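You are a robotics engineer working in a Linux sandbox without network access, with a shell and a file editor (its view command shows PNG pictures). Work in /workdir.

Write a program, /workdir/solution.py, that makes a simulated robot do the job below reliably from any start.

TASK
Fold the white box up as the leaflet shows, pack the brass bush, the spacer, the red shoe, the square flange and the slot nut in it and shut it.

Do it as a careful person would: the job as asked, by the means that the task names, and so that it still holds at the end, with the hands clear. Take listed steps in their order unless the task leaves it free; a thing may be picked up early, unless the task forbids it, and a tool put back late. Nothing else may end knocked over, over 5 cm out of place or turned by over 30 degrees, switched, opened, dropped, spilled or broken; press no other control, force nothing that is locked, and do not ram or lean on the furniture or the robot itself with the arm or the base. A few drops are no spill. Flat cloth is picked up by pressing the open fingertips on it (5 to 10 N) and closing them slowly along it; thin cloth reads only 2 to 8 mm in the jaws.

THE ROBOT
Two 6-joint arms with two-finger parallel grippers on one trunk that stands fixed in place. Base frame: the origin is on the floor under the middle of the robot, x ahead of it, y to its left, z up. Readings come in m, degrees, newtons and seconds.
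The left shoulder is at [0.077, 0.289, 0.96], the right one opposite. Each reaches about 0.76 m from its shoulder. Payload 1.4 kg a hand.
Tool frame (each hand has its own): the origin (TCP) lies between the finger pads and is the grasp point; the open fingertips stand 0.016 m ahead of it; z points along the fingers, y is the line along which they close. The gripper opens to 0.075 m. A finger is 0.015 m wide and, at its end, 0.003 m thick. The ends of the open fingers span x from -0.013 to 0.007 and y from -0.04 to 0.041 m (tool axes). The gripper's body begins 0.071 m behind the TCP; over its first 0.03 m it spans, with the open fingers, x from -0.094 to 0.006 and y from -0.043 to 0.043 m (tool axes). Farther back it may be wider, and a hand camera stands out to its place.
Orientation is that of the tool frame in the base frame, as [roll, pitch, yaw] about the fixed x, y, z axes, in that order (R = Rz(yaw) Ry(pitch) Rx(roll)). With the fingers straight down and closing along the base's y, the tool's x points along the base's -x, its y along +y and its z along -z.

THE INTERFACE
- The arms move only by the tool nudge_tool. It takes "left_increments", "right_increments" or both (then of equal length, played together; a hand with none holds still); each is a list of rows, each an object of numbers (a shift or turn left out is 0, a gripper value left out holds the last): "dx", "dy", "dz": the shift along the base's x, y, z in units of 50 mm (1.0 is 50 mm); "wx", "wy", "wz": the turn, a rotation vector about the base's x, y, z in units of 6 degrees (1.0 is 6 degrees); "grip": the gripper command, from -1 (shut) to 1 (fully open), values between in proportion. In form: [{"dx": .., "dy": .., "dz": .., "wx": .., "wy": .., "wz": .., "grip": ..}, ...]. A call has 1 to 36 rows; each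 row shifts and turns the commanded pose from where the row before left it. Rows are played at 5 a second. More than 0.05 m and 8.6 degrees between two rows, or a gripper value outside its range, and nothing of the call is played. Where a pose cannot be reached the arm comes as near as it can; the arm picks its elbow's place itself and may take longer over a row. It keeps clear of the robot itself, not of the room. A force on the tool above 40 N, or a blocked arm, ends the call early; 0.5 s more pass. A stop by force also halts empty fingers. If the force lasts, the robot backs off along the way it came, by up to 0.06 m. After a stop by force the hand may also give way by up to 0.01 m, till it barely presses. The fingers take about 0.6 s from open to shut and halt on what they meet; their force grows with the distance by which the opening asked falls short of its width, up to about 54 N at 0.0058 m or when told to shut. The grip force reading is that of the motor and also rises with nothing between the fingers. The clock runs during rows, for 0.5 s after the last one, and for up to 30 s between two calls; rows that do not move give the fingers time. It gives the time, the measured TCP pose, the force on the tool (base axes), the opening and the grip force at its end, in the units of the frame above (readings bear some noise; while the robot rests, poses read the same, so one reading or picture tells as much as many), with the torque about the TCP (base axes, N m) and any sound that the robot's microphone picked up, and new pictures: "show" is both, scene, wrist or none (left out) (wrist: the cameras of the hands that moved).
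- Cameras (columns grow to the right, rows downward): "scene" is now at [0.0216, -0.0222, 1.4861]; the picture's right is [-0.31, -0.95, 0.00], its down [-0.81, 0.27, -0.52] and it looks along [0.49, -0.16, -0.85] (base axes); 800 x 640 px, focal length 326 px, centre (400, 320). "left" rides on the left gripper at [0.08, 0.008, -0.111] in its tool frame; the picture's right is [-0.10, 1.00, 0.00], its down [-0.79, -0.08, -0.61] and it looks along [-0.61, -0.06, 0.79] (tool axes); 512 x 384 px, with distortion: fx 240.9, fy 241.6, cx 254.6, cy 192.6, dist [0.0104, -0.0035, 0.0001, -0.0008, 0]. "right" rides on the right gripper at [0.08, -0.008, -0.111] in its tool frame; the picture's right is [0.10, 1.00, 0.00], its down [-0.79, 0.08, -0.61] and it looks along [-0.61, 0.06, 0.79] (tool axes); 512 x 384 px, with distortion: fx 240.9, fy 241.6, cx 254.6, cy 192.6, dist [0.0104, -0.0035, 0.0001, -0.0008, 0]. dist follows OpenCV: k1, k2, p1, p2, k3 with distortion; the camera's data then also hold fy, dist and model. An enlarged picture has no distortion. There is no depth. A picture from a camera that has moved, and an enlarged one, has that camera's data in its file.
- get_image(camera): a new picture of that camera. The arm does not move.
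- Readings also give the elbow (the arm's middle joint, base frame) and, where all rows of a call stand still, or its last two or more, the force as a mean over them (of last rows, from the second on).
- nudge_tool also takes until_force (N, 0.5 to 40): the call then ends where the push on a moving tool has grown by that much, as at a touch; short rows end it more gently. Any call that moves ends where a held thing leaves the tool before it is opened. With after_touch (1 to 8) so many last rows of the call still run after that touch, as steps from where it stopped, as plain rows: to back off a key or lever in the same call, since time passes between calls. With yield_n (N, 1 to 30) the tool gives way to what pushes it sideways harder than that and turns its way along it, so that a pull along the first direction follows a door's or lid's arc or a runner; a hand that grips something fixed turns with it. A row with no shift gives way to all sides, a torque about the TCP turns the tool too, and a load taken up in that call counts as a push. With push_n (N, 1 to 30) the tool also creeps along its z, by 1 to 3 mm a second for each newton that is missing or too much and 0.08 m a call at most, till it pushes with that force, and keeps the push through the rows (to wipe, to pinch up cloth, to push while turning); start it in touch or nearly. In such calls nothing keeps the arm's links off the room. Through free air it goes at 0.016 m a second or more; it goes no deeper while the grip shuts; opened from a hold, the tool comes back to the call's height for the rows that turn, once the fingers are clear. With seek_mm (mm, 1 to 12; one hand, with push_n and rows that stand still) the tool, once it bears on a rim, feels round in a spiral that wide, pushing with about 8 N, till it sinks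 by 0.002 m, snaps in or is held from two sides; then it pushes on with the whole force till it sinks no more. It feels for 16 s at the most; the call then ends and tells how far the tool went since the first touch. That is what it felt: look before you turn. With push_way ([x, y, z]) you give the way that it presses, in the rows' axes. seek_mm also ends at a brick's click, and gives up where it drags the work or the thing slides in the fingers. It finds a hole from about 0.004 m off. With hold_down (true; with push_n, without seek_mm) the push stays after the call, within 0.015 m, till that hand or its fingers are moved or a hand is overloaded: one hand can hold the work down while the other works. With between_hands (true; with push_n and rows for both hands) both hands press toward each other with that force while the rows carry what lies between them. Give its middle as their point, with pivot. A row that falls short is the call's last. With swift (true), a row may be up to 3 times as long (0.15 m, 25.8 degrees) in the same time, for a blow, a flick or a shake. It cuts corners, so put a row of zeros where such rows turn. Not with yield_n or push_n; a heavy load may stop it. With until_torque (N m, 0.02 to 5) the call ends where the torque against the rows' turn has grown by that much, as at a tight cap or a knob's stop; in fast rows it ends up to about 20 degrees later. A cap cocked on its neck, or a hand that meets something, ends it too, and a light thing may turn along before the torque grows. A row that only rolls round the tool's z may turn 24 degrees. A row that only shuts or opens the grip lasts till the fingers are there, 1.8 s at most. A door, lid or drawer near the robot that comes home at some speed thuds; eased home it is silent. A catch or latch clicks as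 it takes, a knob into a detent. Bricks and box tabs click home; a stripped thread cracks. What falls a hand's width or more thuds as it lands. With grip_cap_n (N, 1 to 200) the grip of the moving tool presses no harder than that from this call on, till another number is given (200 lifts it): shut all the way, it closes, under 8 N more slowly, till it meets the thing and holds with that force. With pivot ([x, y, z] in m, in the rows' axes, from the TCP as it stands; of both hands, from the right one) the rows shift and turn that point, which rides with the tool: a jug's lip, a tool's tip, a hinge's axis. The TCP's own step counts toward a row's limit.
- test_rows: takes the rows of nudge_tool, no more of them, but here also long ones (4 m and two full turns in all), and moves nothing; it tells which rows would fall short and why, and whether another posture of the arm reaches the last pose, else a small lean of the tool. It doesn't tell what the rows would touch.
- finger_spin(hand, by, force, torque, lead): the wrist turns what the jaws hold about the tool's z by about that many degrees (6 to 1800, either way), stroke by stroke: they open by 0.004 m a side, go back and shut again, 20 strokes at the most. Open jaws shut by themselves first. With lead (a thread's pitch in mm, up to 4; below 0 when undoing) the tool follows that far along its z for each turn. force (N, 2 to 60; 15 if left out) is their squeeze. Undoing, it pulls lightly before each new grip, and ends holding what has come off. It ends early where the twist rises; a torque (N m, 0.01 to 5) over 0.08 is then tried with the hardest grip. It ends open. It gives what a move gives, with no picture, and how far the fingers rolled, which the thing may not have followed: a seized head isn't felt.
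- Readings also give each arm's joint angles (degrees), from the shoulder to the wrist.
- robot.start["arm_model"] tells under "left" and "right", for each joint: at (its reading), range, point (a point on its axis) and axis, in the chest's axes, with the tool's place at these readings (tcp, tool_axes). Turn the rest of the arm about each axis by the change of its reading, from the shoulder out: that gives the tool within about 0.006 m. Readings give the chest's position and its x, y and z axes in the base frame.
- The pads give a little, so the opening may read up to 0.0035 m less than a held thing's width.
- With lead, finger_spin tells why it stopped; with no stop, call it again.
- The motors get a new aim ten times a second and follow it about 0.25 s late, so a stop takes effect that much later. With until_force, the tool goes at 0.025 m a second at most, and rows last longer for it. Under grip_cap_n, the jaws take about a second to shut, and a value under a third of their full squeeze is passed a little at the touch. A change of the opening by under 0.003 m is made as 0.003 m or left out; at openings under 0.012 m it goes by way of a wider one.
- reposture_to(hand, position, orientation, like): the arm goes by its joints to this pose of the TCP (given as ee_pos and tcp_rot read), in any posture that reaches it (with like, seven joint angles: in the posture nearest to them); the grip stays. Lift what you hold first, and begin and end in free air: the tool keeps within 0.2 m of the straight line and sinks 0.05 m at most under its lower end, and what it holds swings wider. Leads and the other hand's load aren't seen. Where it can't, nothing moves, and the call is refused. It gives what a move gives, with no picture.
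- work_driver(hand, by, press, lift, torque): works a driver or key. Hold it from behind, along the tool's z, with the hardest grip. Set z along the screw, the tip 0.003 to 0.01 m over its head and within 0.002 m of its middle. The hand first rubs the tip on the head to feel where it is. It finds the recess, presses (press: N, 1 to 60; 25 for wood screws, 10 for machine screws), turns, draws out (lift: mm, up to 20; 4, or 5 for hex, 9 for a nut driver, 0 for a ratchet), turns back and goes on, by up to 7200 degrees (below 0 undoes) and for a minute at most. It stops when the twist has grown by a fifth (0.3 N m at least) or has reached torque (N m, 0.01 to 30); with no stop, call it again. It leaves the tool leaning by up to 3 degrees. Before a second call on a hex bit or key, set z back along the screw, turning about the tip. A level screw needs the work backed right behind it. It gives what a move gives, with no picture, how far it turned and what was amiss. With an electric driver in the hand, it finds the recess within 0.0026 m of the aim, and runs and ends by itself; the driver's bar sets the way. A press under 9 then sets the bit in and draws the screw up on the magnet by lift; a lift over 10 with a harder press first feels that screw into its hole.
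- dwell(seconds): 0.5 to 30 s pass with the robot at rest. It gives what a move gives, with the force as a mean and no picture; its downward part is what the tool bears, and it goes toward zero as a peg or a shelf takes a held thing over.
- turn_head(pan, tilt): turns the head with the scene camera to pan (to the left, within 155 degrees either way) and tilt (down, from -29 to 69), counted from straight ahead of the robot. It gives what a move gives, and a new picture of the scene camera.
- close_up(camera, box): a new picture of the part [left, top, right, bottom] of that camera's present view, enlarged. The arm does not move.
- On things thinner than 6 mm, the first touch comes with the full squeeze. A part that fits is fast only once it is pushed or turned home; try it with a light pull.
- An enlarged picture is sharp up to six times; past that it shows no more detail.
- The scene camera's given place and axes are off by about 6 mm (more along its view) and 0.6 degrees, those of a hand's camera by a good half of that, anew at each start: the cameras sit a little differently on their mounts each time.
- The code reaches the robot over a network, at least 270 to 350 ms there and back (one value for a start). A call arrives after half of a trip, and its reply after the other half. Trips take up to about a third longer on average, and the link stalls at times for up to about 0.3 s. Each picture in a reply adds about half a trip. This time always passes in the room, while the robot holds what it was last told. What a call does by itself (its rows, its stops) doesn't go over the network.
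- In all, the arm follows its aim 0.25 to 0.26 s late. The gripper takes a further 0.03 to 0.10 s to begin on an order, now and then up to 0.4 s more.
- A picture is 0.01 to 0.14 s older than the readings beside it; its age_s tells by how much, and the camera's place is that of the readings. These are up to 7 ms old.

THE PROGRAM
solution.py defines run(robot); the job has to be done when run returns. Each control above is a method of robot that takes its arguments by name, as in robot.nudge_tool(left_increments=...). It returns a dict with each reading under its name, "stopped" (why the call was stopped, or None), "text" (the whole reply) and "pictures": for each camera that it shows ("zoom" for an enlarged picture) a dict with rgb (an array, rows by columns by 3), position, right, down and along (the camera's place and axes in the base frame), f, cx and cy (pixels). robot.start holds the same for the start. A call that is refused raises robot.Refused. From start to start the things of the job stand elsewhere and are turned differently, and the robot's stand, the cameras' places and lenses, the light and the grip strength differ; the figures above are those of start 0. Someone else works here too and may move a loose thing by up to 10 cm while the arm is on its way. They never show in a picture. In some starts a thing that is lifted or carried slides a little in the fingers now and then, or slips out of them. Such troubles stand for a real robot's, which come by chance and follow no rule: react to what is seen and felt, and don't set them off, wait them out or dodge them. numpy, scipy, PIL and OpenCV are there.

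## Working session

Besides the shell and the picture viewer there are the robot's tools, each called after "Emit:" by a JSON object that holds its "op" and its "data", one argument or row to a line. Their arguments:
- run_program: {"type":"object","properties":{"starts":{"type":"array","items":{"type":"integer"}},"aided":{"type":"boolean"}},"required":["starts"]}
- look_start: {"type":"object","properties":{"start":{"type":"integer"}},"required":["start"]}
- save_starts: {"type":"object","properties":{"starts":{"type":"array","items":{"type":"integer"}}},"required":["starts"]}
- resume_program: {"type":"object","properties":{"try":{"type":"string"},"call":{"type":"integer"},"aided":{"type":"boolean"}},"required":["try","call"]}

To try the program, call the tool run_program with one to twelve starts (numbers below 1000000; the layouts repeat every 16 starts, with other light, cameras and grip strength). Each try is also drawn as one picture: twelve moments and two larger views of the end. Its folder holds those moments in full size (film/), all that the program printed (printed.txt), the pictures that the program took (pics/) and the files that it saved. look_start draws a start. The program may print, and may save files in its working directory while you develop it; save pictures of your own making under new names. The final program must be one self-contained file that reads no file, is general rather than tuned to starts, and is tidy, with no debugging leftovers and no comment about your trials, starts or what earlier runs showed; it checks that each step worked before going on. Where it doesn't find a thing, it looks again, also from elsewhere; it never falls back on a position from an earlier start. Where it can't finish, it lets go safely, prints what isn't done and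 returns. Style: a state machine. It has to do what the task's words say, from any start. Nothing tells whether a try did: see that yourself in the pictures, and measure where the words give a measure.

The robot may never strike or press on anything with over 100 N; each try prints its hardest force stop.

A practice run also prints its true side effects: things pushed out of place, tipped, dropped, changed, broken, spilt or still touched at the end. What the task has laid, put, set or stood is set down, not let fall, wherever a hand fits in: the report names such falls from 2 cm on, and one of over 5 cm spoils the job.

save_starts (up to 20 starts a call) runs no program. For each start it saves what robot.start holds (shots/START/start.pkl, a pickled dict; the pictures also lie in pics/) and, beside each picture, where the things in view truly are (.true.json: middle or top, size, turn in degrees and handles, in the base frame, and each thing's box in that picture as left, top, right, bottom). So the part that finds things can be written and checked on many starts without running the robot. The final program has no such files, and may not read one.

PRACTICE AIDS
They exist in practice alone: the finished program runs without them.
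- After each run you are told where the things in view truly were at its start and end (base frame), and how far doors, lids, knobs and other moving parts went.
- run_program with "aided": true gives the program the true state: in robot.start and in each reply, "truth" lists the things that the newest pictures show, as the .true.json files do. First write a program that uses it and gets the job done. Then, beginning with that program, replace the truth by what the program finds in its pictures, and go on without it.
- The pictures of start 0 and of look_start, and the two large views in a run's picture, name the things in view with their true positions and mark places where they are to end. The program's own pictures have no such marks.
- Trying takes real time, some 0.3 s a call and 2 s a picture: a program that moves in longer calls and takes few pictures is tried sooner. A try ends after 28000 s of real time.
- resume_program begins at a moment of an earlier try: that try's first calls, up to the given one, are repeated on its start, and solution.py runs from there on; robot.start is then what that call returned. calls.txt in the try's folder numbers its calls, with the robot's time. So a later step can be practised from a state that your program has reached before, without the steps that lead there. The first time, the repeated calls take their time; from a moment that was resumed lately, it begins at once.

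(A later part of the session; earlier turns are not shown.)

Emit:
{"op": "run_program", "data": {
  "starts": [2000,2001,2003,2007,2008,2013,2002,2004,2005,2006,2009,2010],
  "aided": false
}}

```text
start 2000: the program ran to its end; ended at 1467 s after 579 calls; force stops 0; side effects: none; picture: runs/131_start2000/film.png
truly, at the start (base frame, m): white box middle [0.467, -0.279, 0.741], turned 169.0 degrees; brass bush middle [0.462, -0.057, 0.75], turned -96.0 degrees; white box inside top [0.466, -0.281, 0.743], turned 169.0 degrees; spacer middle [0.469, 0.146, 0.748], turned -168.0 degrees; red shoe middle [0.529, -0.047, 0.749], turned -159.0 degrees; square flange middle [0.462, 0.038, 0.748], turned -134.0 degrees; slot nut middle [0.66, 0.035, 0.75], turned -171.0 degrees; black collet nut middle [0.439, 0.429, 0.752], turned 0.0 degrees; white box right front ear middle [0.378, -0.153, 0.741], turned to -0.0 degrees (shut 90.0, open 0.0); white box right side middle [0.357, -0.258, 0.741], turned to -0.0 degrees (shut 90.0, open 0.0); black collet nut middle [0.439, 0.344, 0.752], turned 0.0 degrees; white box front wall middle [0.486, -0.175, 0.741], turned to -0.0 degrees (shut 90.0, open 0.0); yellow marker ring middle [0.439, 0.649, 0.747], turned 0.0 degrees; white box wall top middle [0.492, -0.147, 0.741], turned to -0.0 degrees (shut 90.0, open 0.0); white box right back ear middle [0.338, -0.362, 0.741], turned to 0.0 degrees (shut 90.0, open 0.0); white box inner wall middle [0.497, -0.12, 0.741], turned to -0.0 degrees (shut 90.0, open 0.0)
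truly, at the end (base frame, m): white box middle [0.448, -0.134, 0.741], turned 178.0 degrees; brass bush middle [0.404, -0.163, 0.753], turned -92.0 degrees; white box inside top [0.448, -0.135, 0.743], turned 178.0 degrees; spacer middle [0.493, -0.166, 0.751], turned 140.0 degrees; red shoe middle [0.411, -0.104, 0.752], turned -93.0 degrees; square flange middle [0.491, -0.107, 0.751], turned 88.0 degrees; slot nut middle [0.447, -0.167, 0.753], turned 177.0 degrees; black collet nut middle [0.439, 0.429, 0.752], turned 0.0 degrees; yellow marker ring middle [0.439, 0.649, 0.747], turned 0.0 degrees; black collet nut middle [0.439, 0.344, 0.752], turned 0.0 degrees; red marker ring middle [0.439, 0.739, 0.747], turned 0.0 degrees; white box right back ear middle [0.386, -0.21, 0.766], turned to 89.4 degrees (shut 90.0, open 0.0); black collet nut middle [0.439, 0.259, 0.752], turned 0.0 degrees; white box back wall middle [0.445, -0.216, 0.766], turned to 87.5 degrees (shut 90.0, open 0.0); spring collet middle [0.559, 0.314, 0.762], turned 0.0 degrees; white box left back ear middle [0.504, -0.215, 0.766], turned to 89.5 degrees (shut 90.0, open 0.0)
truly, parts that move: white box right front ear turns from 90 (shut) to 0 (open) degrees: -0 at the start, -78.8 to 154 on the way, 89.6 at the end; white box right side turns from 90 (shut) to 0 (open) degrees: -0 at the start, -0 to 161.3 on the way, 90 at the end; white box front wall turns from 90 (shut) to 0 (open) degrees: -0 at the start, -0.1 to 90.6 on the way, 89.4 at the end; white box wall top turns from 90 (shut) to 0 (open) degrees: -0 at the start, -0 to 138.5 on the way, 89.4 at the end; white box right back ear turns from 90 (shut) to 0 (open) degrees: 0 at the start, -78.9 to 161.3 on the way, 89.4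 at the end; white box inner wall turns from 90 (shut) to 0 (open) degrees: -0 at the start, -0.1 to 110.2 on the way, 89.8 at the end; white box back wall turns from 90 (shut) to 0 (open) degrees: -0 at the start, -0.6 to 90.5 on the way, 87.5 at the end; white box left front ear turns from 90 (shut) to 0 (open) degrees: -0 at the start, -59.8 to 152.6 on the way, 89.6 at the end
make_room: what the jaws held has slipped out
pack: the spacer is not in the jaws

start 2001: the program ran to its end; ended at 1781 s after 736 calls; force stops 0; side effects: none; picture: runs/131_start2001/film.png
truly, at the start (base frame, m): white box middle [0.419, -0.306, 0.741], turned 168.0 degrees; brass bush middle [0.586, -0.112, 0.75], turned -172.0 degrees; white box inside top [0.419, -0.308, 0.743], turned 168.0 degrees; spacer middle [0.608, 0.077, 0.748], turned -112.0 degrees; red shoe middle [0.462, 0.112, 0.749], turned -104.0 degrees; square flange middle [0.448, -0.062, 0.748], turned -89.0 degrees; slot nut middle [0.492, 0.02, 0.75], turned 65.0 degrees; black collet nut middle [0.339, 0.429, 0.752], turned 0.0 degrees; black collet nut middle [0.339, 0.344, 0.752], turned 0.0 degrees; white box right side middle [0.31, -0.283, 0.741], turned to 0.0 degrees (shut 90.0, open 0.0); white box back wall middle [0.397, -0.41, 0.741], turned to -0.0 degrees (shut 90.0, open 0.0); white box right back ear middle [0.288, -0.386, 0.741], turned to 0.0 degrees (shut 90.0, open 0.0); white box front wall middle [0.441, -0.202, 0.741], turned to -0.0 degrees (shut 90.0, open 0.0); white box right front ear middle [0.333, -0.178, 0.741], turned to -0.0 degrees (shut 90.0, open 0.0); black collet nut middle [0.339, 0.259, 0.752], turned 0.0 degrees; white box left side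 middle [0.528, -0.329, 0.741], turned to 0.0 degrees (shut 90.0, open 0.0)
truly, at the end (base frame, m): white box middle [0.419, -0.121, 0.741], turned 178.0 degrees; brass bush middle [0.375, -0.149, 0.753], turned 172.0 degrees; white box inside top [0.419, -0.123, 0.743], turned 178.0 degrees; spacer middle [0.466, -0.155, 0.751], turned -82.0 degrees; red shoe middle [0.384, -0.093, 0.752], turned -92.0 degrees; square flange middle [0.461, -0.09, 0.751], turned 178.0 degrees; slot nut middle [0.417, -0.156, 0.753], turned -2.0 degrees; black collet nut middle [0.339, 0.429, 0.752], turned 0.0 degrees; yellow marker ring middle [0.339, 0.649, 0.747], turned 0.0 degrees; black collet nut middle [0.339, 0.344, 0.752], turned 0.0 degrees; red marker ring middle [0.339, 0.739, 0.747], turned 0.0 degrees; black collet nut middle [0.339, 0.259, 0.752], turned 0.0 degrees; spring collet middle [0.459, 0.314, 0.762], turned 0.0 degrees; white box right back ear middle [0.358, -0.197, 0.766], turned to 89.4 degrees (shut 90.0, open 0.0); spring collet middle [0.459, 0.259, 0.762], turned 0.0 degrees; bare collet chuck middle [0.459, 0.769, 0.789], turned -86.0 degrees
truly, parts that move: white box right side turns from 90 (shut) to 0 (open) degrees: 0 at the start, 0 to 161.3 on the way, 90 at the end; white box back wall turns from 90 (shut) to 0 (open) degrees: -0 at the start, -0.9 to 90.5 on the way, 87.4 at the end; white box right back ear turns from 90 (shut) to 0 (open) degrees: 0 at the start, -78.8 to 164.2 on the way, 89.4 at the end; white box front wall turns from 90 (shut) to 0 (open) degrees: -0 at the start, -0.1 to 90.8 on the way, 89.5 at the end; white box right front ear turns from 90 (shut) to 0 (open) degrees: -0 at the start, -78.8 to 154.6 on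 the way, 89.6 at the end; white box left side turns from 90 (shut) to 0 (open) degrees: 0 at the start, 0 to 161.1 on the way, 89.6 at the end; white box wall top turns from 90 (shut) to 0 (open) degrees: -0 at the start, -0 to 143.5 on the way, 91.6 at the end; white box left back ear turns from 90 (shut) to 0 (open) degrees: 0 at the start, -78.3 to 159 on the way, 89.4 at the end
fold_sides: the box has left its place
fold_lid_flaps: the box has left its place
pack: what the jaws held has slipped out

start 2003: the program ran to its end; ended at 1621 s after 655 calls; force stops 0; side effects: none; picture: runs/131_start2003/film.png
truly, at the start (base frame, m): white box middle [0.422, -0.192, 0.741], turned 167.0 degrees; brass bush middle [0.39, 0.074, 0.75], turned 48.0 degrees; white box inside top [0.421, -0.194, 0.743], turned 167.0 degrees; spacer middle [0.535, 0.168, 0.748], turned 74.0 degrees; red shoe middle [0.613, 0.077, 0.749], turned -42.0 degrees; square flange middle [0.483, 0.081, 0.748], turned -87.0 degrees; slot nut middle [0.67, 0.15, 0.75], turned 127.0 degrees; white box right front ear middle [0.338, -0.062, 0.741], turned to -0.0 degrees (shut 90.0, open 0.0); white box right side middle [0.314, -0.167, 0.741], turned to -0.0 degrees (shut 90.0, open 0.0); white box front wall middle [0.446, -0.089, 0.741], turned to -0.0 degrees (shut 90.0, open 0.0); white box wall top middle [0.452, -0.062, 0.741], turned to -0.0 degrees (shut 90.0, open 0.0); white box inner wall middle [0.459, -0.035, 0.741], turned to -0.0 degrees (shut 90.0, open 0.0); white box right back ear middle [0.29, -0.27, 0.741], turned to 0.0 degrees (shut 90.0, open 0.0); black collet nut middle [0.389, 0.494, 0.752], turned 0.0 degrees; black collet nut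 middle [0.389, 0.409, 0.752], turned 0.0 degrees; white box back wall middle [0.398, -0.296, 0.741], turned to -0.0 degrees (shut 90.0, open 0.0)
truly, at the end (base frame, m): white box middle [0.409, -0.106, 0.741], turned 179.0 degrees; brass bush middle [0.364, -0.137, 0.753], turned 101.0 degrees; white box inside top [0.409, -0.108, 0.743], turned 179.0 degrees; spacer middle [0.449, -0.135, 0.751], turned 76.0 degrees; red shoe middle [0.369, -0.079, 0.752], turned -91.0 degrees; square flange middle [0.451, -0.075, 0.751], turned -1.0 degrees; slot nut middle [0.406, -0.14, 0.753], turned 179.0 degrees; black collet nut middle [0.389, 0.494, 0.752], turned 0.0 degrees; black collet nut middle [0.389, 0.579, 0.752], turned 0.0 degrees; black collet nut middle [0.389, 0.409, 0.752], turned 0.0 degrees; spring collet middle [0.509, 0.464, 0.762], turned 0.0 degrees; spring collet middle [0.509, 0.409, 0.762], turned 0.0 degrees; collet stand middle [0.509, 0.409, 0.748], turned -90.0 degrees; spring collet middle [0.509, 0.354, 0.762], turned 0.0 degrees; countersink middle [0.609, 0.464, 0.788], turned 0.0 degrees; white box right back ear middle [0.349, -0.184, 0.766], turned to 89.4 degrees (shut 90.0, open 0.0)
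truly, parts that move: white box right front ear turns from 90 (shut) to 0 (open) degrees: -0 at the start, -78.8 to 154.3 on the way, 89.6 at the end; white box right side turns from 90 (shut) to 0 (open) degrees: -0 at the start, -0 to 161.5 on the way, 90 at the end; white box front wall turns from 90 (shut) to 0 (open) degrees: -0 at the start, -0.2 to 90.6 on the way, 89.5 at the end; white box wall top turns from 90 (shut) to 0 (open) degrees: -0 at the start, -0 to 143.7 on the way, 94.6 at the end; white box inner wall turns from 90 (shut) to 0 (open) degrees: -0 at the start, -1.5 to 110.7 on the way, 84.8 at the end; white box right back ear turns from 90 (shut) to 0 (open) degrees: 0 at the start, -78.9 to 161.5 on the way, 89.4 at the end; white box back wall turns from 90 (shut) to 0 (open) degrees: -0 at the start, -0.3 to 90.5 on the way, 87.4 at the end; white box lid flap turns from 90 (shut) to 0 (open) degrees: 0 at the start, 0 to 107.6 on the way, 85.9 at the end
crease_top: the inner wall has not come up
crease_top: the left hand does not see the box as it should be

start 2007: the program ran to its end; ended at 1497 s after 592 calls; force stops 1, the hardest at 40 N; side effects: none; picture: runs/131_start2007/film.png
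truly, at the start (base frame, m): white box middle [0.342, -0.155, 0.741], turned -166.0 degrees; brass bush middle [0.438, 0.231, 0.75], turned -85.0 degrees; white box inside top [0.343, -0.157, 0.743], turned -166.0 degrees; spacer middle [0.276, 0.083, 0.748], turned -139.0 degrees; red shoe middle [0.55, 0.161, 0.749], turned -103.0 degrees; square flange middle [0.328, 0.235, 0.748], turned -97.0 degrees; slot nut middle [0.357, 0.159, 0.75], turned -176.0 degrees; white box front wall middle [0.317, -0.052, 0.741], turned to -0.0 degrees (shut 90.0, open 0.0); white box right front ear middle [0.209, -0.077, 0.741], turned to -0.0 degrees (shut 90.0, open 0.0); spring collet middle [0.409, 0.404, 0.762], turned 0.0 degrees; white box wall top middle [0.311, -0.025, 0.741], turned to -0.0 degrees (shut 90.0, open 0.0); white box inner wall middle [0.304, 0.002, 0.741], turned to 0.0 degrees (shut 90.0, open 0.0); twist drill middle [0.509, 0.404, 0.802], turned 0.0 degrees; white box right side middle [0.234, -0.181, 0.741], turned to 0.0 degrees (shut 90.0, open 0.0); spring collet middle [0.409, 0.459, 0.762], turned 0.0 degrees; white box left front ear middle [0.425, -0.025, 0.741], turned to -0.0 degrees (shut 90.0, open 0.0)
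truly, at the end (base frame, m): white box middle [0.392, -0.084, 0.741], turned 178.0 degrees; brass bush middle [0.348, -0.111, 0.753], turned -89.0 degrees; white box inside top [0.392, -0.085, 0.743], turned 178.0 degrees; spacer middle [0.435, -0.116, 0.751], turned -18.0 degrees; red shoe middle [0.354, -0.05, 0.752], turned -2.0 degrees; square flange middle [0.432, -0.054, 0.751], turned -2.0 degrees; slot nut middle [0.393, -0.117, 0.753], turned 178.0 degrees; black collet nut middle [0.289, 0.544, 0.752], turned 0.0 degrees; black collet nut middle [0.289, 0.459, 0.752], turned 0.0 degrees; black collet nut middle [0.289, 0.629, 0.752], turned 0.0 degrees; spring collet middle [0.409, 0.514, 0.762], turned 0.0 degrees; spring collet middle [0.409, 0.459, 0.762], turned 0.0 degrees; spring collet middle [0.409, 0.404, 0.762], turned 0.0 degrees; collet stand middle [0.409, 0.459, 0.748], turned -90.0 degrees; countersink middle [0.509, 0.514, 0.788], turned 0.0 degrees; edge finder middle [0.509, 0.459, 0.801], turned 0.0 degrees
truly, parts that move: white box front wall turns from 90 (shut) to 0 (open) degrees: -0 at the start, -0.1 to 90.5 on the way, 89.4 at the end; white box right front ear turns from 90 (shut) to 0 (open) degrees: -0 at the start, -77 to 153.6 on the way, 89.6 at the end; white box wall top turns from 90 (shut) to 0 (open) degrees: -0 at the start, -0 to 136.4 on the way, 94 at the end; white box inner wall turns from 90 (shut) to 0 (open) degrees: 0 at the start, -0.1 to 109.9 on the way, 85.2 at the end; white box right side turns from 90 (shut) to 0 (open) degrees: 0 at the start, 0 to 160.6 on the way, 89.9 at the end; white box left front ear turns from 90 (shut) to 0 (open) degrees: -0 at the start, -47.8 to 148.6 on the way, 89.6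 at the end; white box right lid wing turns from 90 (shut) to 0 (open) degrees: 0 at the start, 0 to 172 on the way, 97.7 at the end; white box lid flap turns from 90 (shut) to 0 (open) degrees: 0 at the start, 0 to 130.3 on the way, 86.1 at the end
place_blank: a move was stopped (stopped in row 14 (right hand): the force on the tool passed its limit at 40 N (the readings are from after the stop); the commanded pose is now the measured one)
fold_sides: the box has left its place

start 2008: the program ran to its end; ended at 1504 s after 603 calls; force stops 1, the hardest at 40 N; side effects: none; picture: runs/131_start2008/film.png
truly, at the start (base frame, m): white box middle [0.506, -0.106, 0.741], turned -178.0 degrees; brass bush middle [0.606, 0.321, 0.75], turned -106.0 degrees; white box inside top [0.506, -0.108, 0.743], turned -178.0 degrees; spacer middle [0.714, 0.116, 0.748], turned 42.0 degrees; red shoe middle [0.415, 0.295, 0.749], turned 159.0 degrees; square flange middle [0.524, 0.138, 0.748], turned -120.0 degrees; slot nut middle [0.506, 0.213, 0.75], turned -136.0 degrees; white box right front ear middle [0.392, -0.002, 0.741], turned to -0.0 degrees (shut 90.0, open 0.0); white box right side middle [0.395, -0.11, 0.741], turned to 0.0 degrees (shut 90.0, open 0.0); black collet nut middle [0.389, 0.459, 0.752], turned 0.0 degrees; black collet nut middle [0.389, 0.544, 0.752], turned 0.0 degrees; black collet nut middle [0.389, 0.629, 0.752], turned 0.0 degrees; white box right back ear middle [0.399, -0.215, 0.741], turned to 0.0 degrees (shut 90.0, open 0.0); white box front wall middle [0.503, 0.0, 0.741], turned to -0.0 degrees (shut 90.0, open 0.0); white box wall top middle [0.502, 0.028, 0.741], turned to -0.0 degrees (shut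 90.0, open 0.0); white box inner wall middle [0.501, 0.056, 0.741], turned to 0.0 degrees (shut 90.0, open 0.0)
truly, at the end (base frame, m): white box middle [0.42, -0.084, 0.741], turned -177.0 degrees; brass bush middle [0.376, -0.118, 0.753], turned -155.0 degrees; white box inside top [0.421, -0.086, 0.743], turned -177.0 degrees; spacer middle [0.467, -0.114, 0.751], turned 33.0 degrees; red shoe middle [0.382, -0.058, 0.752], turned 94.0 degrees; square flange middle [0.458, -0.05, 0.751], turned -177.0 degrees; slot nut middle [0.42, -0.115, 0.753], turned -176.0 degrees; black collet nut middle [0.389, 0.544, 0.752], turned 0.0 degrees; black collet nut middle [0.389, 0.459, 0.752], turned 0.0 degrees; black collet nut middle [0.389, 0.629, 0.752], turned 0.0 degrees; spring collet middle [0.509, 0.514, 0.762], turned 0.0 degrees; spring collet middle [0.509, 0.459, 0.762], turned 0.0 degrees; spring collet middle [0.509, 0.404, 0.762], turned 0.0 degrees; collet stand middle [0.509, 0.459, 0.748], turned -90.0 degrees; countersink middle [0.609, 0.514, 0.788], turned 0.0 degrees; edge finder middle [0.609, 0.459, 0.801], turned 0.0 degrees
truly, parts that move: white box right front ear turns from 90 (shut) to 0 (open) degrees: -0 at the start, -78.9 to 155.6 on the way, 89.6 at the end; white box right side turns from 90 (shut) to 0 (open) degrees: 0 at the start, 0 to 161.6 on the way, 89.8 at the end; white box right back ear turns from 90 (shut) to 0 (open) degrees: 0 at the start, -78.8 to 160.3 on the way, 89.4 at the end; white box front wall turns from 90 (shut) to 0 (open) degrees: -0 at the start, -0.2 to 90.6 on the way, 89.5 at the end; white box wall top turns from 90 (shut) to 0 (open) degrees: -0 at the start, -0 to 135.6 on the way, 89.6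 at the end; white box inner wall turns from 90 (shut) to 0 (open) degrees: 0 at the start, -0.1 to 112.3 on the way, 90.9 at the end; white box right lid wing turns from 90 (shut) to 0 (open) degrees: 0 at the start, 0 to 172 on the way, 96.2 at the end; white box lid flap turns from 90 (shut) to 0 (open) degrees: 0 at the start, 0 to 108.4 on the way, 84.9 at the end
crease_top: the left hand does not see the box as it should be
fold_lid_flaps: a move was stopped (stopped in row 4 (right hand): the force on the tool passed its limit at 40 N (the readings are from after the stop); the commanded pose is now the measured one)

start 2013: the program ran to its end; ended at 1549 s after 617 calls; force stops 0; side effects: none; picture: runs/131_start2013/film.png
truly, at the start (base frame, m): white box middle [0.463, -0.19, 0.741], turned 165.0 degrees; brass bush middle [0.328, 0.061, 0.75], turned -40.0 degrees; white box inside top [0.462, -0.192, 0.743], turned 165.0 degrees; spacer middle [0.64, 0.074, 0.748], turned -23.0 degrees; red shoe middle [0.474, 0.103, 0.749], turned 55.0 degrees; square flange middle [0.465, 0.174, 0.748], turned -103.0 degrees; slot nut middle [0.408, 0.031, 0.75], turned -2.0 degrees; white box right side middle [0.355, -0.162, 0.741], turned to 0.0 degrees (shut 90.0, open 0.0); white box right front ear middle [0.382, -0.058, 0.741], turned to -0.0 degrees (shut 90.0, open 0.0); white box right back ear middle [0.329, -0.265, 0.741], turned to 0.0 degrees (shut 90.0, open 0.0); spring collet middle [0.459, 0.304, 0.762], turned 0.0 degrees; white box inner wall middle [0.503, -0.034, 0.741], turned to 0.0 degrees (shut 90.0, open 0.0); white box front wall middle [0.489, -0.087, 0.741], turned to -0.0 degrees (shut 90.0, open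 0.0); white box back wall middle [0.436, -0.293, 0.741], turned to -0.0 degrees (shut 90.0, open 0.0); white box wall top middle [0.496, -0.06, 0.741], turned to -0.0 degrees (shut 90.0, open 0.0); black collet nut middle [0.339, 0.359, 0.752], turned 0.0 degrees
truly, at the end (base frame, m): white box middle [0.404, -0.104, 0.741], turned -177.0 degrees; brass bush middle [0.362, -0.138, 0.753], turned -11.0 degrees; white box inside top [0.404, -0.106, 0.743], turned -177.0 degrees; spacer middle [0.45, -0.131, 0.751], turned -6.0 degrees; red shoe middle [0.367, -0.073, 0.752], turned 3.0 degrees; square flange middle [0.443, -0.069, 0.751], turned -176.0 degrees; slot nut middle [0.403, -0.132, 0.753], turned 3.0 degrees; black collet nut middle [0.339, 0.529, 0.752], turned 0.0 degrees; black collet nut middle [0.339, 0.444, 0.752], turned 0.0 degrees; black collet nut middle [0.339, 0.359, 0.752], turned 0.0 degrees; spring collet middle [0.459, 0.414, 0.762], turned 0.0 degrees; spring collet middle [0.459, 0.359, 0.762], turned 0.0 degrees; collet stand middle [0.459, 0.359, 0.748], turned -90.0 degrees; yellow marker ring middle [0.339, 0.749, 0.747], turned 0.0 degrees; spring collet middle [0.459, 0.304, 0.762], turned 0.0 degrees; countersink middle [0.559, 0.414, 0.788], turned 0.0 degrees
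truly, parts that move: white box right side turns from 90 (shut) to 0 (open) degrees: 0 at the start, 0 to 161.4 on the way, 89.6 at the end; white box right front ear turns from 90 (shut) to 0 (open) degrees: -0 at the start, -78.8 to 152.2 on the way, 89.6 at the end; white box right back ear turns from 90 (shut) to 0 (open) degrees: 0 at the start, -78.9 to 159.8 on the way, 89.4 at the end; white box inner wall turns from 90 (shut) to 0 (open) degrees: 0 at the start, -0.1 to 109.2 on the way, 88.7 at the end; white box front wall turns from 90 (shut) to 0 (open) degrees: -0 at the start, -0.2 to 90.6 on the way, 89.5 at the end; white box back wall turns from 90 (shut) to 0 (open) degrees: -0 at the start, -1 to 90.5 on the way, 87.4 at the end; white box wall top turns from 90 (shut) to 0 (open) degrees: -0 at the start, -0 to 134.7 on the way, 91.8 at the end; white box lid flap turns from 90 (shut) to 0 (open) degrees: 0 at the start, 0 to 119.7 on the way, 84.7 at the end
pack: the spacer is no longer in its place

start 2002: the program ran to its end; ended at 361 s after 176 calls; force stops 0; side effects: none; picture: runs/131_start2002/film.png
truly, at the start (base frame, m): white box middle [0.48, -0.227, 0.741], turned 163.0 degrees; brass bush middle [0.42, 0.001, 0.75], turned -83.0 degrees; white box inside top [0.48, -0.229, 0.743], turned 163.0 degrees; spacer middle [0.606, 0.035, 0.748], turned -110.0 degrees; red shoe middle [0.412, 0.094, 0.749], turned -44.0 degrees; square flange middle [0.504, 0.055, 0.748], turned -112.0 degrees; slot nut middle [0.493, 0.175, 0.75], turned 100.0 degrees; white box right side middle [0.374, -0.194, 0.741], turned to -0.0 degrees (shut 90.0, open 0.0); black collet nut middle [0.439, 0.479, 0.752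], turned 0.0 degrees; black collet nut middle [0.439, 0.394, 0.752], turned 0.0 degrees; white box right back ear middle [0.343, -0.295, 0.741], turned to 0.0 degrees (shut 90.0, open 0.0); white box right front ear middle [0.406, -0.091, 0.741], turned to -0.0 degrees (shut 90.0, open 0.0); black collet nut middle [0.439, 0.309, 0.752], turned 0.0 degrees; white box back wall middle [0.449, -0.329, 0.741], turned to -0.0 degrees (shut 90.0, open 0.0); white box right lid wing middle [0.321, -0.398, 0.741], turned to 0.0 degrees (shut 90.0, open 0.0); white box front wall middle [0.512, -0.126, 0.741], turned to -0.0 degrees (shut 90.0, open 0.0)
truly, at the end (base frame, m): white box middle [0.461, -0.116, 0.742], turned -179.0 degrees; brass bush middle [0.646, 0.134, 0.75], turned -64.0 degrees; white box inside top [0.461, -0.118, 0.743], turned -179.0 degrees; spacer middle [0.597, 0.136, 0.748], turned -104.0 degrees; red shoe middle [0.417, 0.134, 0.749], turned -21.0 degrees; square flange middle [0.539, 0.138, 0.748], turned -110.0 degrees; slot nut middle [0.493, 0.175, 0.75], turned 100.0 degrees; black collet nut middle [0.439, 0.479, 0.752], turned 0.0 degrees; white box right lid wing middle [0.365, -0.329, 0.742], turned to 0.4 degrees (shut 90.0, open 0.0); black collet nut middle [0.439, 0.394, 0.752], turned 0.0 degrees; white box lid flap middle [0.468, -0.42, 0.742], turned to 0.5 degrees (shut 90.0, open 0.0); yellow marker ring middle [0.439, 0.699, 0.747], turned 0.0 degrees; black collet nut middle [0.439, 0.309, 0.752], turned 0.0 degrees; white box lid middle [0.466, -0.323, 0.741], turned to 0.0 degrees (shut 90.0, open 0.0); white box right back ear middle [0.353, -0.224, 0.742], turned to 0.2 degrees (shut 90.0, open 0.0); spring collet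 middle [0.559, 0.364, 0.762], turned 0.0 degrees
truly, parts that move: white box right side turns from 90 (shut) to 0 (open) degrees: -0 at the start, -0 to 0.4 on the way, 0.3 at the end; white box right back ear turns from 90 (shut) to 0 (open) degrees: 0 at the start, 0 to 0.3 on the way, 0.2 at the end; white box right front ear turns from 90 (shut) to 0 (open) degrees: -0 at the start, -0 to -0 on the way, 0 at the end; white box back wall turns from 90 (shut) to 0 (open) degrees: -0 at the start, -0 to 0.1 on the way, -0 at the end; white box right lid wing turns from 90 (shut) to 0 (open) degrees: 0 at the start, 0 to 0.4 on the way, 0.4 at the end; white box front wall turns from 90 (shut) to 0 (open) degrees: -0 at the start, -0 to 0.1 on the way, 0 at the end; white box wall top turns from 90 (shut) to 0 (open) degrees: -0 at the start, -0 to -0 on the way, 0 at the end; white box lid turns from 90 (shut) to 0 (open) degrees: -0 at the start, -0 to 0.1 on the way, 0 at the end
fold_sides: the right arm cannot reach the box
fold_sides: the right arm cannot reach the box
fold_sides: the right arm cannot reach the box
fold_sides: the right arm cannot reach the box
fold_sides: the right arm cannot reach the box
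fold_sides: the right arm cannot reach the box
fold_sides: the right arm cannot reach the box
fold_sides: the right arm cannot reach the box
Not done: folding the box up, packing the brass bush, packing the spacer, packing the red shoe, packing the square flange, packing the slot nut, shutting the box

start 2004: the program ran to its end; ended at 1525 s after 617 calls; force stops 0; side effects: none; picture: runs/131_start2004/film.png
truly, at the start (base frame, m): white box middle [0.4, -0.234, 0.741], turned 169.0 degrees; brass bush middle [0.293, 0.005, 0.75], turned -76.0 degrees; white box inside top [0.4, -0.236, 0.743], turned 169.0 degrees; spacer middle [0.512, 0.018, 0.748], turned 39.0 degrees; red shoe middle [0.334, 0.157, 0.749], turned -148.0 degrees; square flange middle [0.425, 0.105, 0.748], turned -87.0 degrees; slot nut middle [0.512, 0.094, 0.75], turned -40.0 degrees; white box right front ear middle [0.312, -0.107, 0.741], turned to -0.0 degrees (shut 90.0, open 0.0); white box front wall middle [0.421, -0.13, 0.741], turned to -0.0 degrees (shut 90.0, open 0.0); white box right side middle [0.291, -0.212, 0.741], turned to 0.0 degrees (shut 90.0, open 0.0); white box wall top middle [0.426, -0.103, 0.741], turned to -0.0 degrees (shut 90.0, open 0.0); white box inner wall middle [0.432, -0.076, 0.741], turned to 0.0 degrees (shut 90.0, open 0.0); black collet nut middle [0.339, 0.444, 0.752], turned 0.0 degrees; white box left front ear middle [0.53, -0.15, 0.741], turned to -0.0 degrees (shut 90.0, open 0.0); white box right back ear middle [0.271, -0.316, 0.741], turned to 0.0 degrees (shut 90.0, open 0.0); white box back wall middle [0.379, -0.338, 0.741], turned to -0.0 degrees (shut 90.0, open 0.0)
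truly, at the end (base frame, m): white box middle [0.408, -0.083, 0.741], turned -178.0 degrees; brass bush middle [0.365, -0.116, 0.753], turned -11.0 degrees; white box inside top [0.408, -0.085, 0.743], turned -178.0 degrees; spacer middle [0.455, -0.112, 0.751], turned 79.0 degrees; red shoe middle [0.372, -0.051, 0.752], turned -178.0 degrees; square flange middle [0.449, -0.051, 0.751], turned -88.0 degrees; slot nut middle [0.409, -0.115, 0.753], turned 1.0 degrees; black collet nut middle [0.339, 0.529, 0.752], turned 0.0 degrees; black collet nut middle [0.339, 0.444, 0.752], turned 0.0 degrees; black collet nut middle [0.339, 0.359, 0.752], turned 0.0 degrees; spring collet middle [0.459, 0.414, 0.762], turned 0.0 degrees; spring collet middle [0.459, 0.359, 0.762], turned 0.0 degrees; collet stand middle [0.459, 0.359, 0.748], turned -90.0 degrees; spring collet middle [0.459, 0.304, 0.762], turned 0.0 degrees; countersink middle [0.559, 0.414, 0.788], turned 0.0 degrees; edge finder middle [0.559, 0.359, 0.801], turned 0.0 degrees
truly, parts that move: white box right front ear turns from 90 (shut) to 0 (open) degrees: -0 at the start, -77.4 to 152.3 on the way, 89.6 at the end; white box front wall turns from 90 (shut) to 0 (open) degrees: -0 at the start, -0.1 to 90.6 on the way, 89.4 at the end; white box right side turns from 90 (shut) to 0 (open) degrees: 0 at the start, 0 to 160.8 on the way, 89.4 at the end; white box wall top turns from 90 (shut) to 0 (open) degrees: -0 at the start, -0 to 134.5 on the way, 92.2 at the end; white box inner wall turns from 90 (shut) to 0 (open) degrees: 0 at the start, -0.1 to 103.3 on the way, 87.2 at the end; white box left front ear turns from 90 (shut) to 0 (open) degrees: -0 at the start, -35.1 to 148 on the way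, 89.6 at the end; white box right back ear turns from 90 (shut) to 0 (open) degrees: 0 at the start, -77.3 to 161.6 on the way, 89.4 at the end; white box back wall turns from 90 (shut) to 0 (open) degrees: -0 at the start, -0.2 to 90.5 on the way, 87.4 at the end

start 2005: the program ran to its end; ended at 1421 s after 560 calls; force stops 1, the hardest at 40 N; side effects: none; picture: runs/131_start2005/film.png
truly, at the start (base frame, m): white box middle [0.479, -0.129, 0.741], turned -172.0 degrees; brass bush middle [0.66, 0.283, 0.75], turned -89.0 degrees; white box inside top [0.479, -0.131, 0.743], turned -172.0 degrees; spacer middle [0.411, 0.156, 0.748], turned 34.0 degrees; red shoe middle [0.475, 0.128, 0.749], turned 84.0 degrees; square flange middle [0.404, 0.271, 0.748], turned -79.0 degrees; slot nut middle [0.573, 0.164, 0.75], turned -4.0 degrees; white box right side middle [0.369, -0.144, 0.741], turned to 0.0 degrees (shut 90.0, open 0.0); white box right front ear middle [0.354, -0.038, 0.741], turned to -0.0 degrees (shut 90.0, open 0.0); white box front wall middle [0.464, -0.024, 0.741], turned to -0.0 degrees (shut 90.0, open 0.0); white box right back ear middle [0.384, -0.249, 0.741], turned to 0.0 degrees (shut 90.0, open 0.0); white box wall top middle [0.46, 0.004, 0.741], turned to -0.0 degrees (shut 90.0, open 0.0); white box inner wall middle [0.457, 0.031, 0.741], turned to 0.0 degrees (shut 90.0, open 0.0); white box back wall middle [0.494, -0.234, 0.741], turned to -0.0 degrees (shut 90.0, open 0.0); spring collet middle [0.509, 0.404, 0.762], turned 0.0 degrees; white box right lid wing middle [0.408, -0.351, 0.741], turned to 0.0 degrees (shut 90.0, open 0.0)
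truly, at the end (base frame, m): white box middle [0.406, -0.086, 0.741], turned -177.0 degrees; brass bush middle [0.367, -0.121, 0.753], turned -97.0 degrees; white box inside top [0.407, -0.088, 0.743], turned -177.0 degrees; spacer middle [0.447, -0.111, 0.751], turned 47.0 degrees; red shoe middle [0.367, -0.057, 0.752], turned -178.0 degrees; square flange middle [0.444, -0.054, 0.751], turned -87.0 degrees; slot nut middle [0.406, -0.132, 0.753], turned 3.0 degrees; black collet nut middle [0.389, 0.459, 0.752], turned 0.0 degrees; black collet nut middle [0.389, 0.544, 0.752], turned 0.0 degrees; black collet nut middle [0.389, 0.629, 0.752], turned 0.0 degrees; spring collet middle [0.509, 0.514, 0.762], turned 0.0 degrees; spring collet middle [0.509, 0.459, 0.762], turned 0.0 degrees; spring collet middle [0.509, 0.404, 0.762], turned 0.0 degrees; collet stand middle [0.509, 0.459, 0.748], turned -90.0 degrees; countersink middle [0.609, 0.514, 0.788], turned 0.0 degrees; edge finder middle [0.609, 0.459, 0.801], turned 0.0 degrees
truly, parts that move: white box right side turns from 90 (shut) to 0 (open) degrees: 0 at the start, 0 to 161.8 on the way, 89.9 at the end; white box right front ear turns from 90 (shut) to 0 (open) degrees: -0 at the start, -78.8 to 154.2 on the way, 89.6 at the end; white box front wall turns from 90 (shut) to 0 (open) degrees: -0 at the start, -0.1 to 90.5 on the way, 89.4 at the end; white box right back ear turns from 90 (shut) to 0 (open) degrees: 0 at the start, -78.9 to 161 on the way, 89.4 at the end; white box wall top turns from 90 (shut) to 0 (open) degrees: -0 at the start, -0 to 139.1 on the way, 91.3 at the end; white box inner wall turns from 90 (shut) to 0 (open) degrees: 0 at the start, -0.1 to 110.4 on the way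, 88.2 at the end; white box back wall turns from 90 (shut) to 0 (open) degrees: -0 at the start, -1 to 90.5 on the way, 87.4 at the end; white box right lid wing turns from 90 (shut) to 0 (open) degrees: 0 at the start, 0 to 172 on the way, 95.4 at the end
fold_lid_flaps: a move was stopped (stopped in row 8 (right hand): the force on the tool passed its limit at 40 N (the readings are from after the stop); the commanded pose is now the measured one)
pack: what the jaws held has slipped out

start 2006: the program ran to its end; ended at 1693 s after 683 calls; force stops 0; side effects: none; picture: runs/131_start2006/film.png
truly, at the start (base frame, m): white box middle [0.412, -0.195, 0.742], turned 163.0 degrees; brass bush middle [0.505, 0.029, 0.75], turned -16.0 degrees; white box inside top [0.411, -0.196, 0.743], turned 163.0 degrees; spacer middle [0.567, 0.123, 0.748], turned 50.0 degrees; red shoe middle [0.521, -0.039, 0.752], turned 9.0 degrees; square flange middle [0.466, 0.123, 0.748], turned -84.0 degrees; slot nut middle [0.365, -0.013, 0.752], turned -46.0 degrees; black collet nut middle [0.339, 0.479, 0.752], turned 0.0 degrees; white box right side middle [0.305, -0.163, 0.742], turned to 0.0 degrees (shut 90.0, open 0.0); black collet nut middle [0.339, 0.394, 0.752], turned 0.0 degrees; white box right front ear middle [0.336, -0.06, 0.742], turned to -0.0 degrees (shut 90.0, open 0.0); white box front wall middle [0.442, -0.093, 0.741], turned to -0.0 degrees (shut 90.0, open 0.0); white box right back ear middle [0.275, -0.264, 0.741], turned to 0.0 degrees (shut 90.0, open 0.0); white box back wall middle [0.381, -0.297, 0.741], turned to 0.0 degrees (shut 90.0, open 0.0); white box wall top middle [0.45, -0.066, 0.741], turned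 to -0.0 degrees (shut 90.0, open 0.0); spring collet middle [0.459, 0.364, 0.762], turned 0.0 degrees
truly, at the end (base frame, m): white box middle [0.404, -0.081, 0.741], turned -176.0 degrees; brass bush middle [0.363, -0.115, 0.753], turned 7.0 degrees; white box inside top [0.404, -0.083, 0.743], turned -176.0 degrees; spacer middle [0.449, -0.11, 0.751], turned 67.0 degrees; red shoe middle [0.366, -0.057, 0.752], turned 94.0 degrees; square flange middle [0.443, -0.049, 0.751], turned 3.0 degrees; slot nut middle [0.404, -0.113, 0.753], turned 93.0 degrees; black collet nut middle [0.339, 0.479, 0.752], turned 0.0 degrees; black collet nut middle [0.339, 0.394, 0.752], turned 0.0 degrees; yellow marker ring middle [0.339, 0.699, 0.747], turned 0.0 degrees; black collet nut middle [0.339, 0.309, 0.752], turned 0.0 degrees; spring collet middle [0.459, 0.364, 0.762], turned 0.0 degrees; spring collet middle [0.459, 0.309, 0.762], turned 0.0 degrees; collet stand middle [0.459, 0.309, 0.748], turned -90.0 degrees; countersink middle [0.559, 0.364, 0.788], turned 0.0 degrees; spring collet middle [0.459, 0.254, 0.762], turned 0.0 degrees
truly, parts that move: white box right side turns from 90 (shut) to 0 (open) degrees: 0 at the start, 0 to 161.2 on the way, 89.1 at the end; white box right front ear turns from 90 (shut) to 0 (open) degrees: -0 at the start, -78.7 to 155 on the way, 89.6 at the end; white box front wall turns from 90 (shut) to 0 (open) degrees: -0 at the start, -0.1 to 90.8 on the way, 89.5 at the end; white box right back ear turns from 90 (shut) to 0 (open) degrees: 0 at the start, -78.6 to 160.7 on the way, 89.5 at the end; white box back wall turns from 90 (shut) to 0 (open) degrees: 0 at the start, -0.5 to 90.5 on the way, 87.4 at the end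; white box wall top turns from 90 (shut) to 0 (open) degrees: -0 at the start, -0 to 138 on the way, 88.5 at the end; white box inner wall turns from 90 (shut) to 0 (open) degrees: 0 at the start, -0.3 to 111 on the way, 91.5 at the end; white box left side turns from 90 (shut) to 0 (open) degrees: -0 at the start, -0 to 149.1 on the way, 89.1 at the end
make_room: the square flange is no longer in its place
pack: what the jaws held has slipped out

start 2009: the program ran to its end; ended at 1689 s after 671 calls; force stops 1, the hardest at 40 N; side effects: none; picture: runs/131_start2009/film.png
truly, at the start (base frame, m): white box middle [0.522, -0.107, 0.741], turned 155.0 degrees; brass bush middle [0.666, 0.275, 0.75], turned 76.0 degrees; white box inside top [0.521, -0.109, 0.743], turned 155.0 degrees; spacer middle [0.654, 0.152, 0.748], turned 122.0 degrees; red shoe middle [0.502, 0.118, 0.749], turned 6.0 degrees; square flange middle [0.41, 0.153, 0.748], turned -100.0 degrees; slot nut middle [0.411, 0.051, 0.75], turned 98.0 degrees; white box right back ear middle [0.377, -0.157, 0.741], turned to 0.0 degrees (shut 90.0, open 0.0); white box right side middle [0.421, -0.061, 0.741], turned to 0.0 degrees (shut 90.0, open 0.0); white box right lid wing middle [0.343, -0.257, 0.741], turned to 0.0 degrees (shut 90.0, open 0.0); white box back wall middle [0.478, -0.204, 0.741], turned to -0.0 degrees (shut 90.0, open 0.0); white box right front ear middle [0.466, 0.037, 0.741], turned to -0.0 degrees (shut 90.0, open 0.0); white box lid middle [0.436, -0.296, 0.741], turned to 0.0 degrees (shut 90.0, open 0.0); black collet nut middle [0.439, 0.409, 0.752], turned 0.0 degrees; spring collet middle [0.559, 0.354, 0.762], turned 0.0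 degrees; white box front wall middle [0.566, -0.01, 0.741], turned to -0.0 degrees (shut 90.0, open 0.0)
truly, at the end (base frame, m): white box middle [0.436, -0.096, 0.741], turned -176.0 degrees; brass bush middle [0.397, -0.129, 0.753], turned 56.0 degrees; white box inside top [0.436, -0.097, 0.743], turned -176.0 degrees; spacer middle [0.485, -0.124, 0.751], turned 128.0 degrees; red shoe middle [0.397, -0.071, 0.752], turned 94.0 degrees; square flange middle [0.473, -0.063, 0.751], turned 4.0 degrees; slot nut middle [0.44, -0.127, 0.753], turned -176.0 degrees; black collet nut middle [0.439, 0.494, 0.752], turned 0.0 degrees; black collet nut middle [0.439, 0.579, 0.752], turned 0.0 degrees; black collet nut middle [0.439, 0.409, 0.752], turned 0.0 degrees; spring collet middle [0.559, 0.464, 0.762], turned 0.0 degrees; spring collet middle [0.559, 0.409, 0.762], turned 0.0 degrees; collet stand middle [0.559, 0.409, 0.748], turned -90.0 degrees; spring collet middle [0.559, 0.354, 0.762], turned 0.0 degrees; white box right back ear middle [0.382, -0.178, 0.766], turned to 89.4 degrees (shut 90.0, open 0.0); yellow marker ring middle [0.439, 0.799, 0.747], turned 0.0 degrees
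truly, parts that move: white box right back ear turns from 90 (shut) to 0 (open) degrees: 0 at the start, -78.9 to 160.9 on the way, 89.4 at the end; white box right side turns from 90 (shut) to 0 (open) degrees: 0 at the start, 0 to 161.3 on the way, 89.6 at the end; white box right lid wing turns from 90 (shut) to 0 (open) degrees: 0 at the start, 0 to 172 on the way, 95.8 at the end; white box back wall turns from 90 (shut) to 0 (open) degrees: -0 at the start, -0.6 to 90.5 on the way, 87.3 at the end; white box right front ear turns from 90 (shut) to 0 (open) degrees: -0 at the start, -78.9 to 154 on the way, 89.6 at the end; white box lid turns from 90 (shut) to 0 (open) degrees: 0 at the start, -0.2 to 93.5 on the way, 93.5 at the end; white box front wall turns from 90 (shut) to 0 (open) degrees: -0 at the start, -0.1 to 90.6 on the way, 89.5 at the end; white box lid flap turns from 90 (shut) to 0 (open) degrees: 0 at the start, 0 to 103.2 on the way, 84.7 at the end
crease_top: the inner wall has not come up
fold_lid_flaps: a move was stopped (stopped in row 2 (right hand): the force on the tool passed its limit at 40 N (the readings are from after the stop); the commanded pose is now the measured one)
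pack: what the jaws held has slipped out

start 2010: the program ran to its end; ended at 1531 s after 619 calls; force stops 0; side effects: none; picture: runs/131_start2010/film.png
truly, at the start (base frame, m): white box middle [0.499, -0.251, 0.741], turned -149.0 degrees; brass bush middle [0.387, 0.101, 0.75], turned 76.0 degrees; spacer middle [0.647, 0.194, 0.748], turned 85.0 degrees; red shoe middle [0.64, 0.026, 0.749], turned -14.0 degrees; square flange middle [0.403, 0.031, 0.748], turned -95.0 degrees; slot nut middle [0.57, 0.181, 0.75], turned -174.0 degrees; white box right front ear middle [0.349, -0.216, 0.741], turned to -0.0 degrees (shut 90.0, open 0.0); white box inner wall middle [0.416, -0.112, 0.741], turned to 0.0 degrees (shut 90.0, open 0.0); white box wall top middle [0.43, -0.136, 0.741], turned to -0.0 degrees (shut 90.0, open 0.0); white box front wall middle [0.445, -0.16, 0.741], turned to -0.0 degrees (shut 90.0, open 0.0); black collet nut middle [0.439, 0.444, 0.752], turned 0.0 degrees; black collet nut middle [0.439, 0.529, 0.752], turned 0.0 degrees; black collet nut middle [0.439, 0.359, 0.752], turned 0.0 degrees; white box right side middle [0.404, -0.308, 0.741], turned to 0.0 degrees (shut 90.0, open 0.0); white box left front ear middle [0.539, -0.102, 0.741], turned to -0.0 degrees (shut 90.0, open 0.0); spring collet middle [0.559, 0.414, 0.762], turned 0.0 degrees
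truly, at the end (base frame, m): white box middle [0.449, -0.103, 0.741], turned -177.0 degrees; brass bush middle [0.406, -0.136, 0.753], turned 102.0 degrees; white box inside top [0.449, -0.105, 0.743], turned -177.0 degrees; spacer middle [0.488, -0.126, 0.751], turned 86.0 degrees; red shoe middle [0.408, -0.073, 0.752], turned 3.0 degrees; square flange middle [0.485, -0.07, 0.751], turned -88.0 degrees; slot nut middle [0.443, -0.134, 0.753], turned -177.0 degrees; black collet nut middle [0.439, 0.529, 0.752], turned 0.0 degrees; black collet nut middle [0.439, 0.444, 0.752], turned 0.0 degrees; black collet nut middle [0.439, 0.359, 0.752], turned 0.0 degrees; spring collet middle [0.559, 0.414, 0.762], turned 0.0 degrees; yellow marker ring middle [0.439, 0.749, 0.747], turned 0.0 degrees; spring collet middle [0.559, 0.359, 0.762], turned 0.0 degrees; white box right back ear middle [0.394, -0.184, 0.766], turned to 89.5 degrees (shut 90.0, open 0.0); collet stand middle [0.559, 0.359, 0.748], turned -90.0 degrees; spring collet middle [0.559, 0.304, 0.762], turned 0.0 degrees
truly, parts that move: white box right front ear turns from 90 (shut) to 0 (open) degrees: -0 at the start, -78.8 to 154.7 on the way, 89.6 at the end; white box inner wall turns from 90 (shut) to 0 (open) degrees: 0 at the start, -0.1 to 108.3 on the way, 89.3 at the end; white box wall top turns from 90 (shut) to 0 (open) degrees: -0 at the start, -0 to 141 on the way, 90.9 at the end; white box front wall turns from 90 (shut) to 0 (open) degrees: -0 at the start, -0.1 to 90.6 on the way, 89.4 at the end; white box right side turns from 90 (shut) to 0 (open) degrees: 0 at the start, 0 to 161.6 on the way, 90.3 at the end; white box left front ear turns from 90 (shut) to 0 (open) degrees: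 -0 at the start, -40.2 to 153.4 on the way, 89.6 at the end; white box left side turns from 90 (shut) to 0 (open) degrees: 0 at the start, 0 to 150.8 on the way, 89.2 at the end; white box right back ear turns from 90 (shut) to 0 (open) degrees: 0 at the start, -78.9 to 161.7 on the way, 89.5 at the end
crease_top: the left hand does not see the box as it should be
```

```bash
cd /workdir; cat dev/last.py; python3 dev/last.py 131; ls runs/131_start2002 runs/131_start2002/pics | head -40
```

```text
import sys,glob,os,cv2,numpy as np
ims=[]
for r in sys.argv[1:]:
  for d in sorted(glob.glob(f'/workdir/runs/{r}*')):
    f=sorted(glob.glob(d+'/pics/*_zoom.png'),key=lambda p:int(os.path.basename(p).split('_')[0]))[-1]
    im=cv2.imread(f); h,w=im.shape[:2]; im=im[int(h*.2):int(h*.8),int(w*.12):int(w*.68)]; im=cv2.resize(im,(400,343))
    cv2.putText(im,os.path.basename(d)[9:],(5,20),0,.6,(0,0,255),2); ims.append(im)
while len(ims)%4: ims.append(ims[0]*0)
cv2.imwrite('/workdir/tmp/l.png',np.vstack([np.hstack(ims[i:i+4]) for i in range(0,len(ims),4)]))
runs/131_start2002:
calls.txt
film
film.png
pics
printed.txt
solution.py

runs/131_start2002/pics:
000_left.json
000_left.png
000_right.json
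000_right.png
000_scene.json
000_scene.png
003_scene.json
003_scene.png
004_scene.json
004_scene.png
005_zoom.json
005_zoom.png
006_zoom.json
006_zoom.png
007_scene.json
007_scene.png
009_right.json
009_right.png
012_right.json
012_right.png
014_right.json
014_right.png
019_left.json
019_left.png
021_left.json
021_left.png
024_left.json
024_left.png
027_zoom.json
027_zoom.png
028_zoom.json
```

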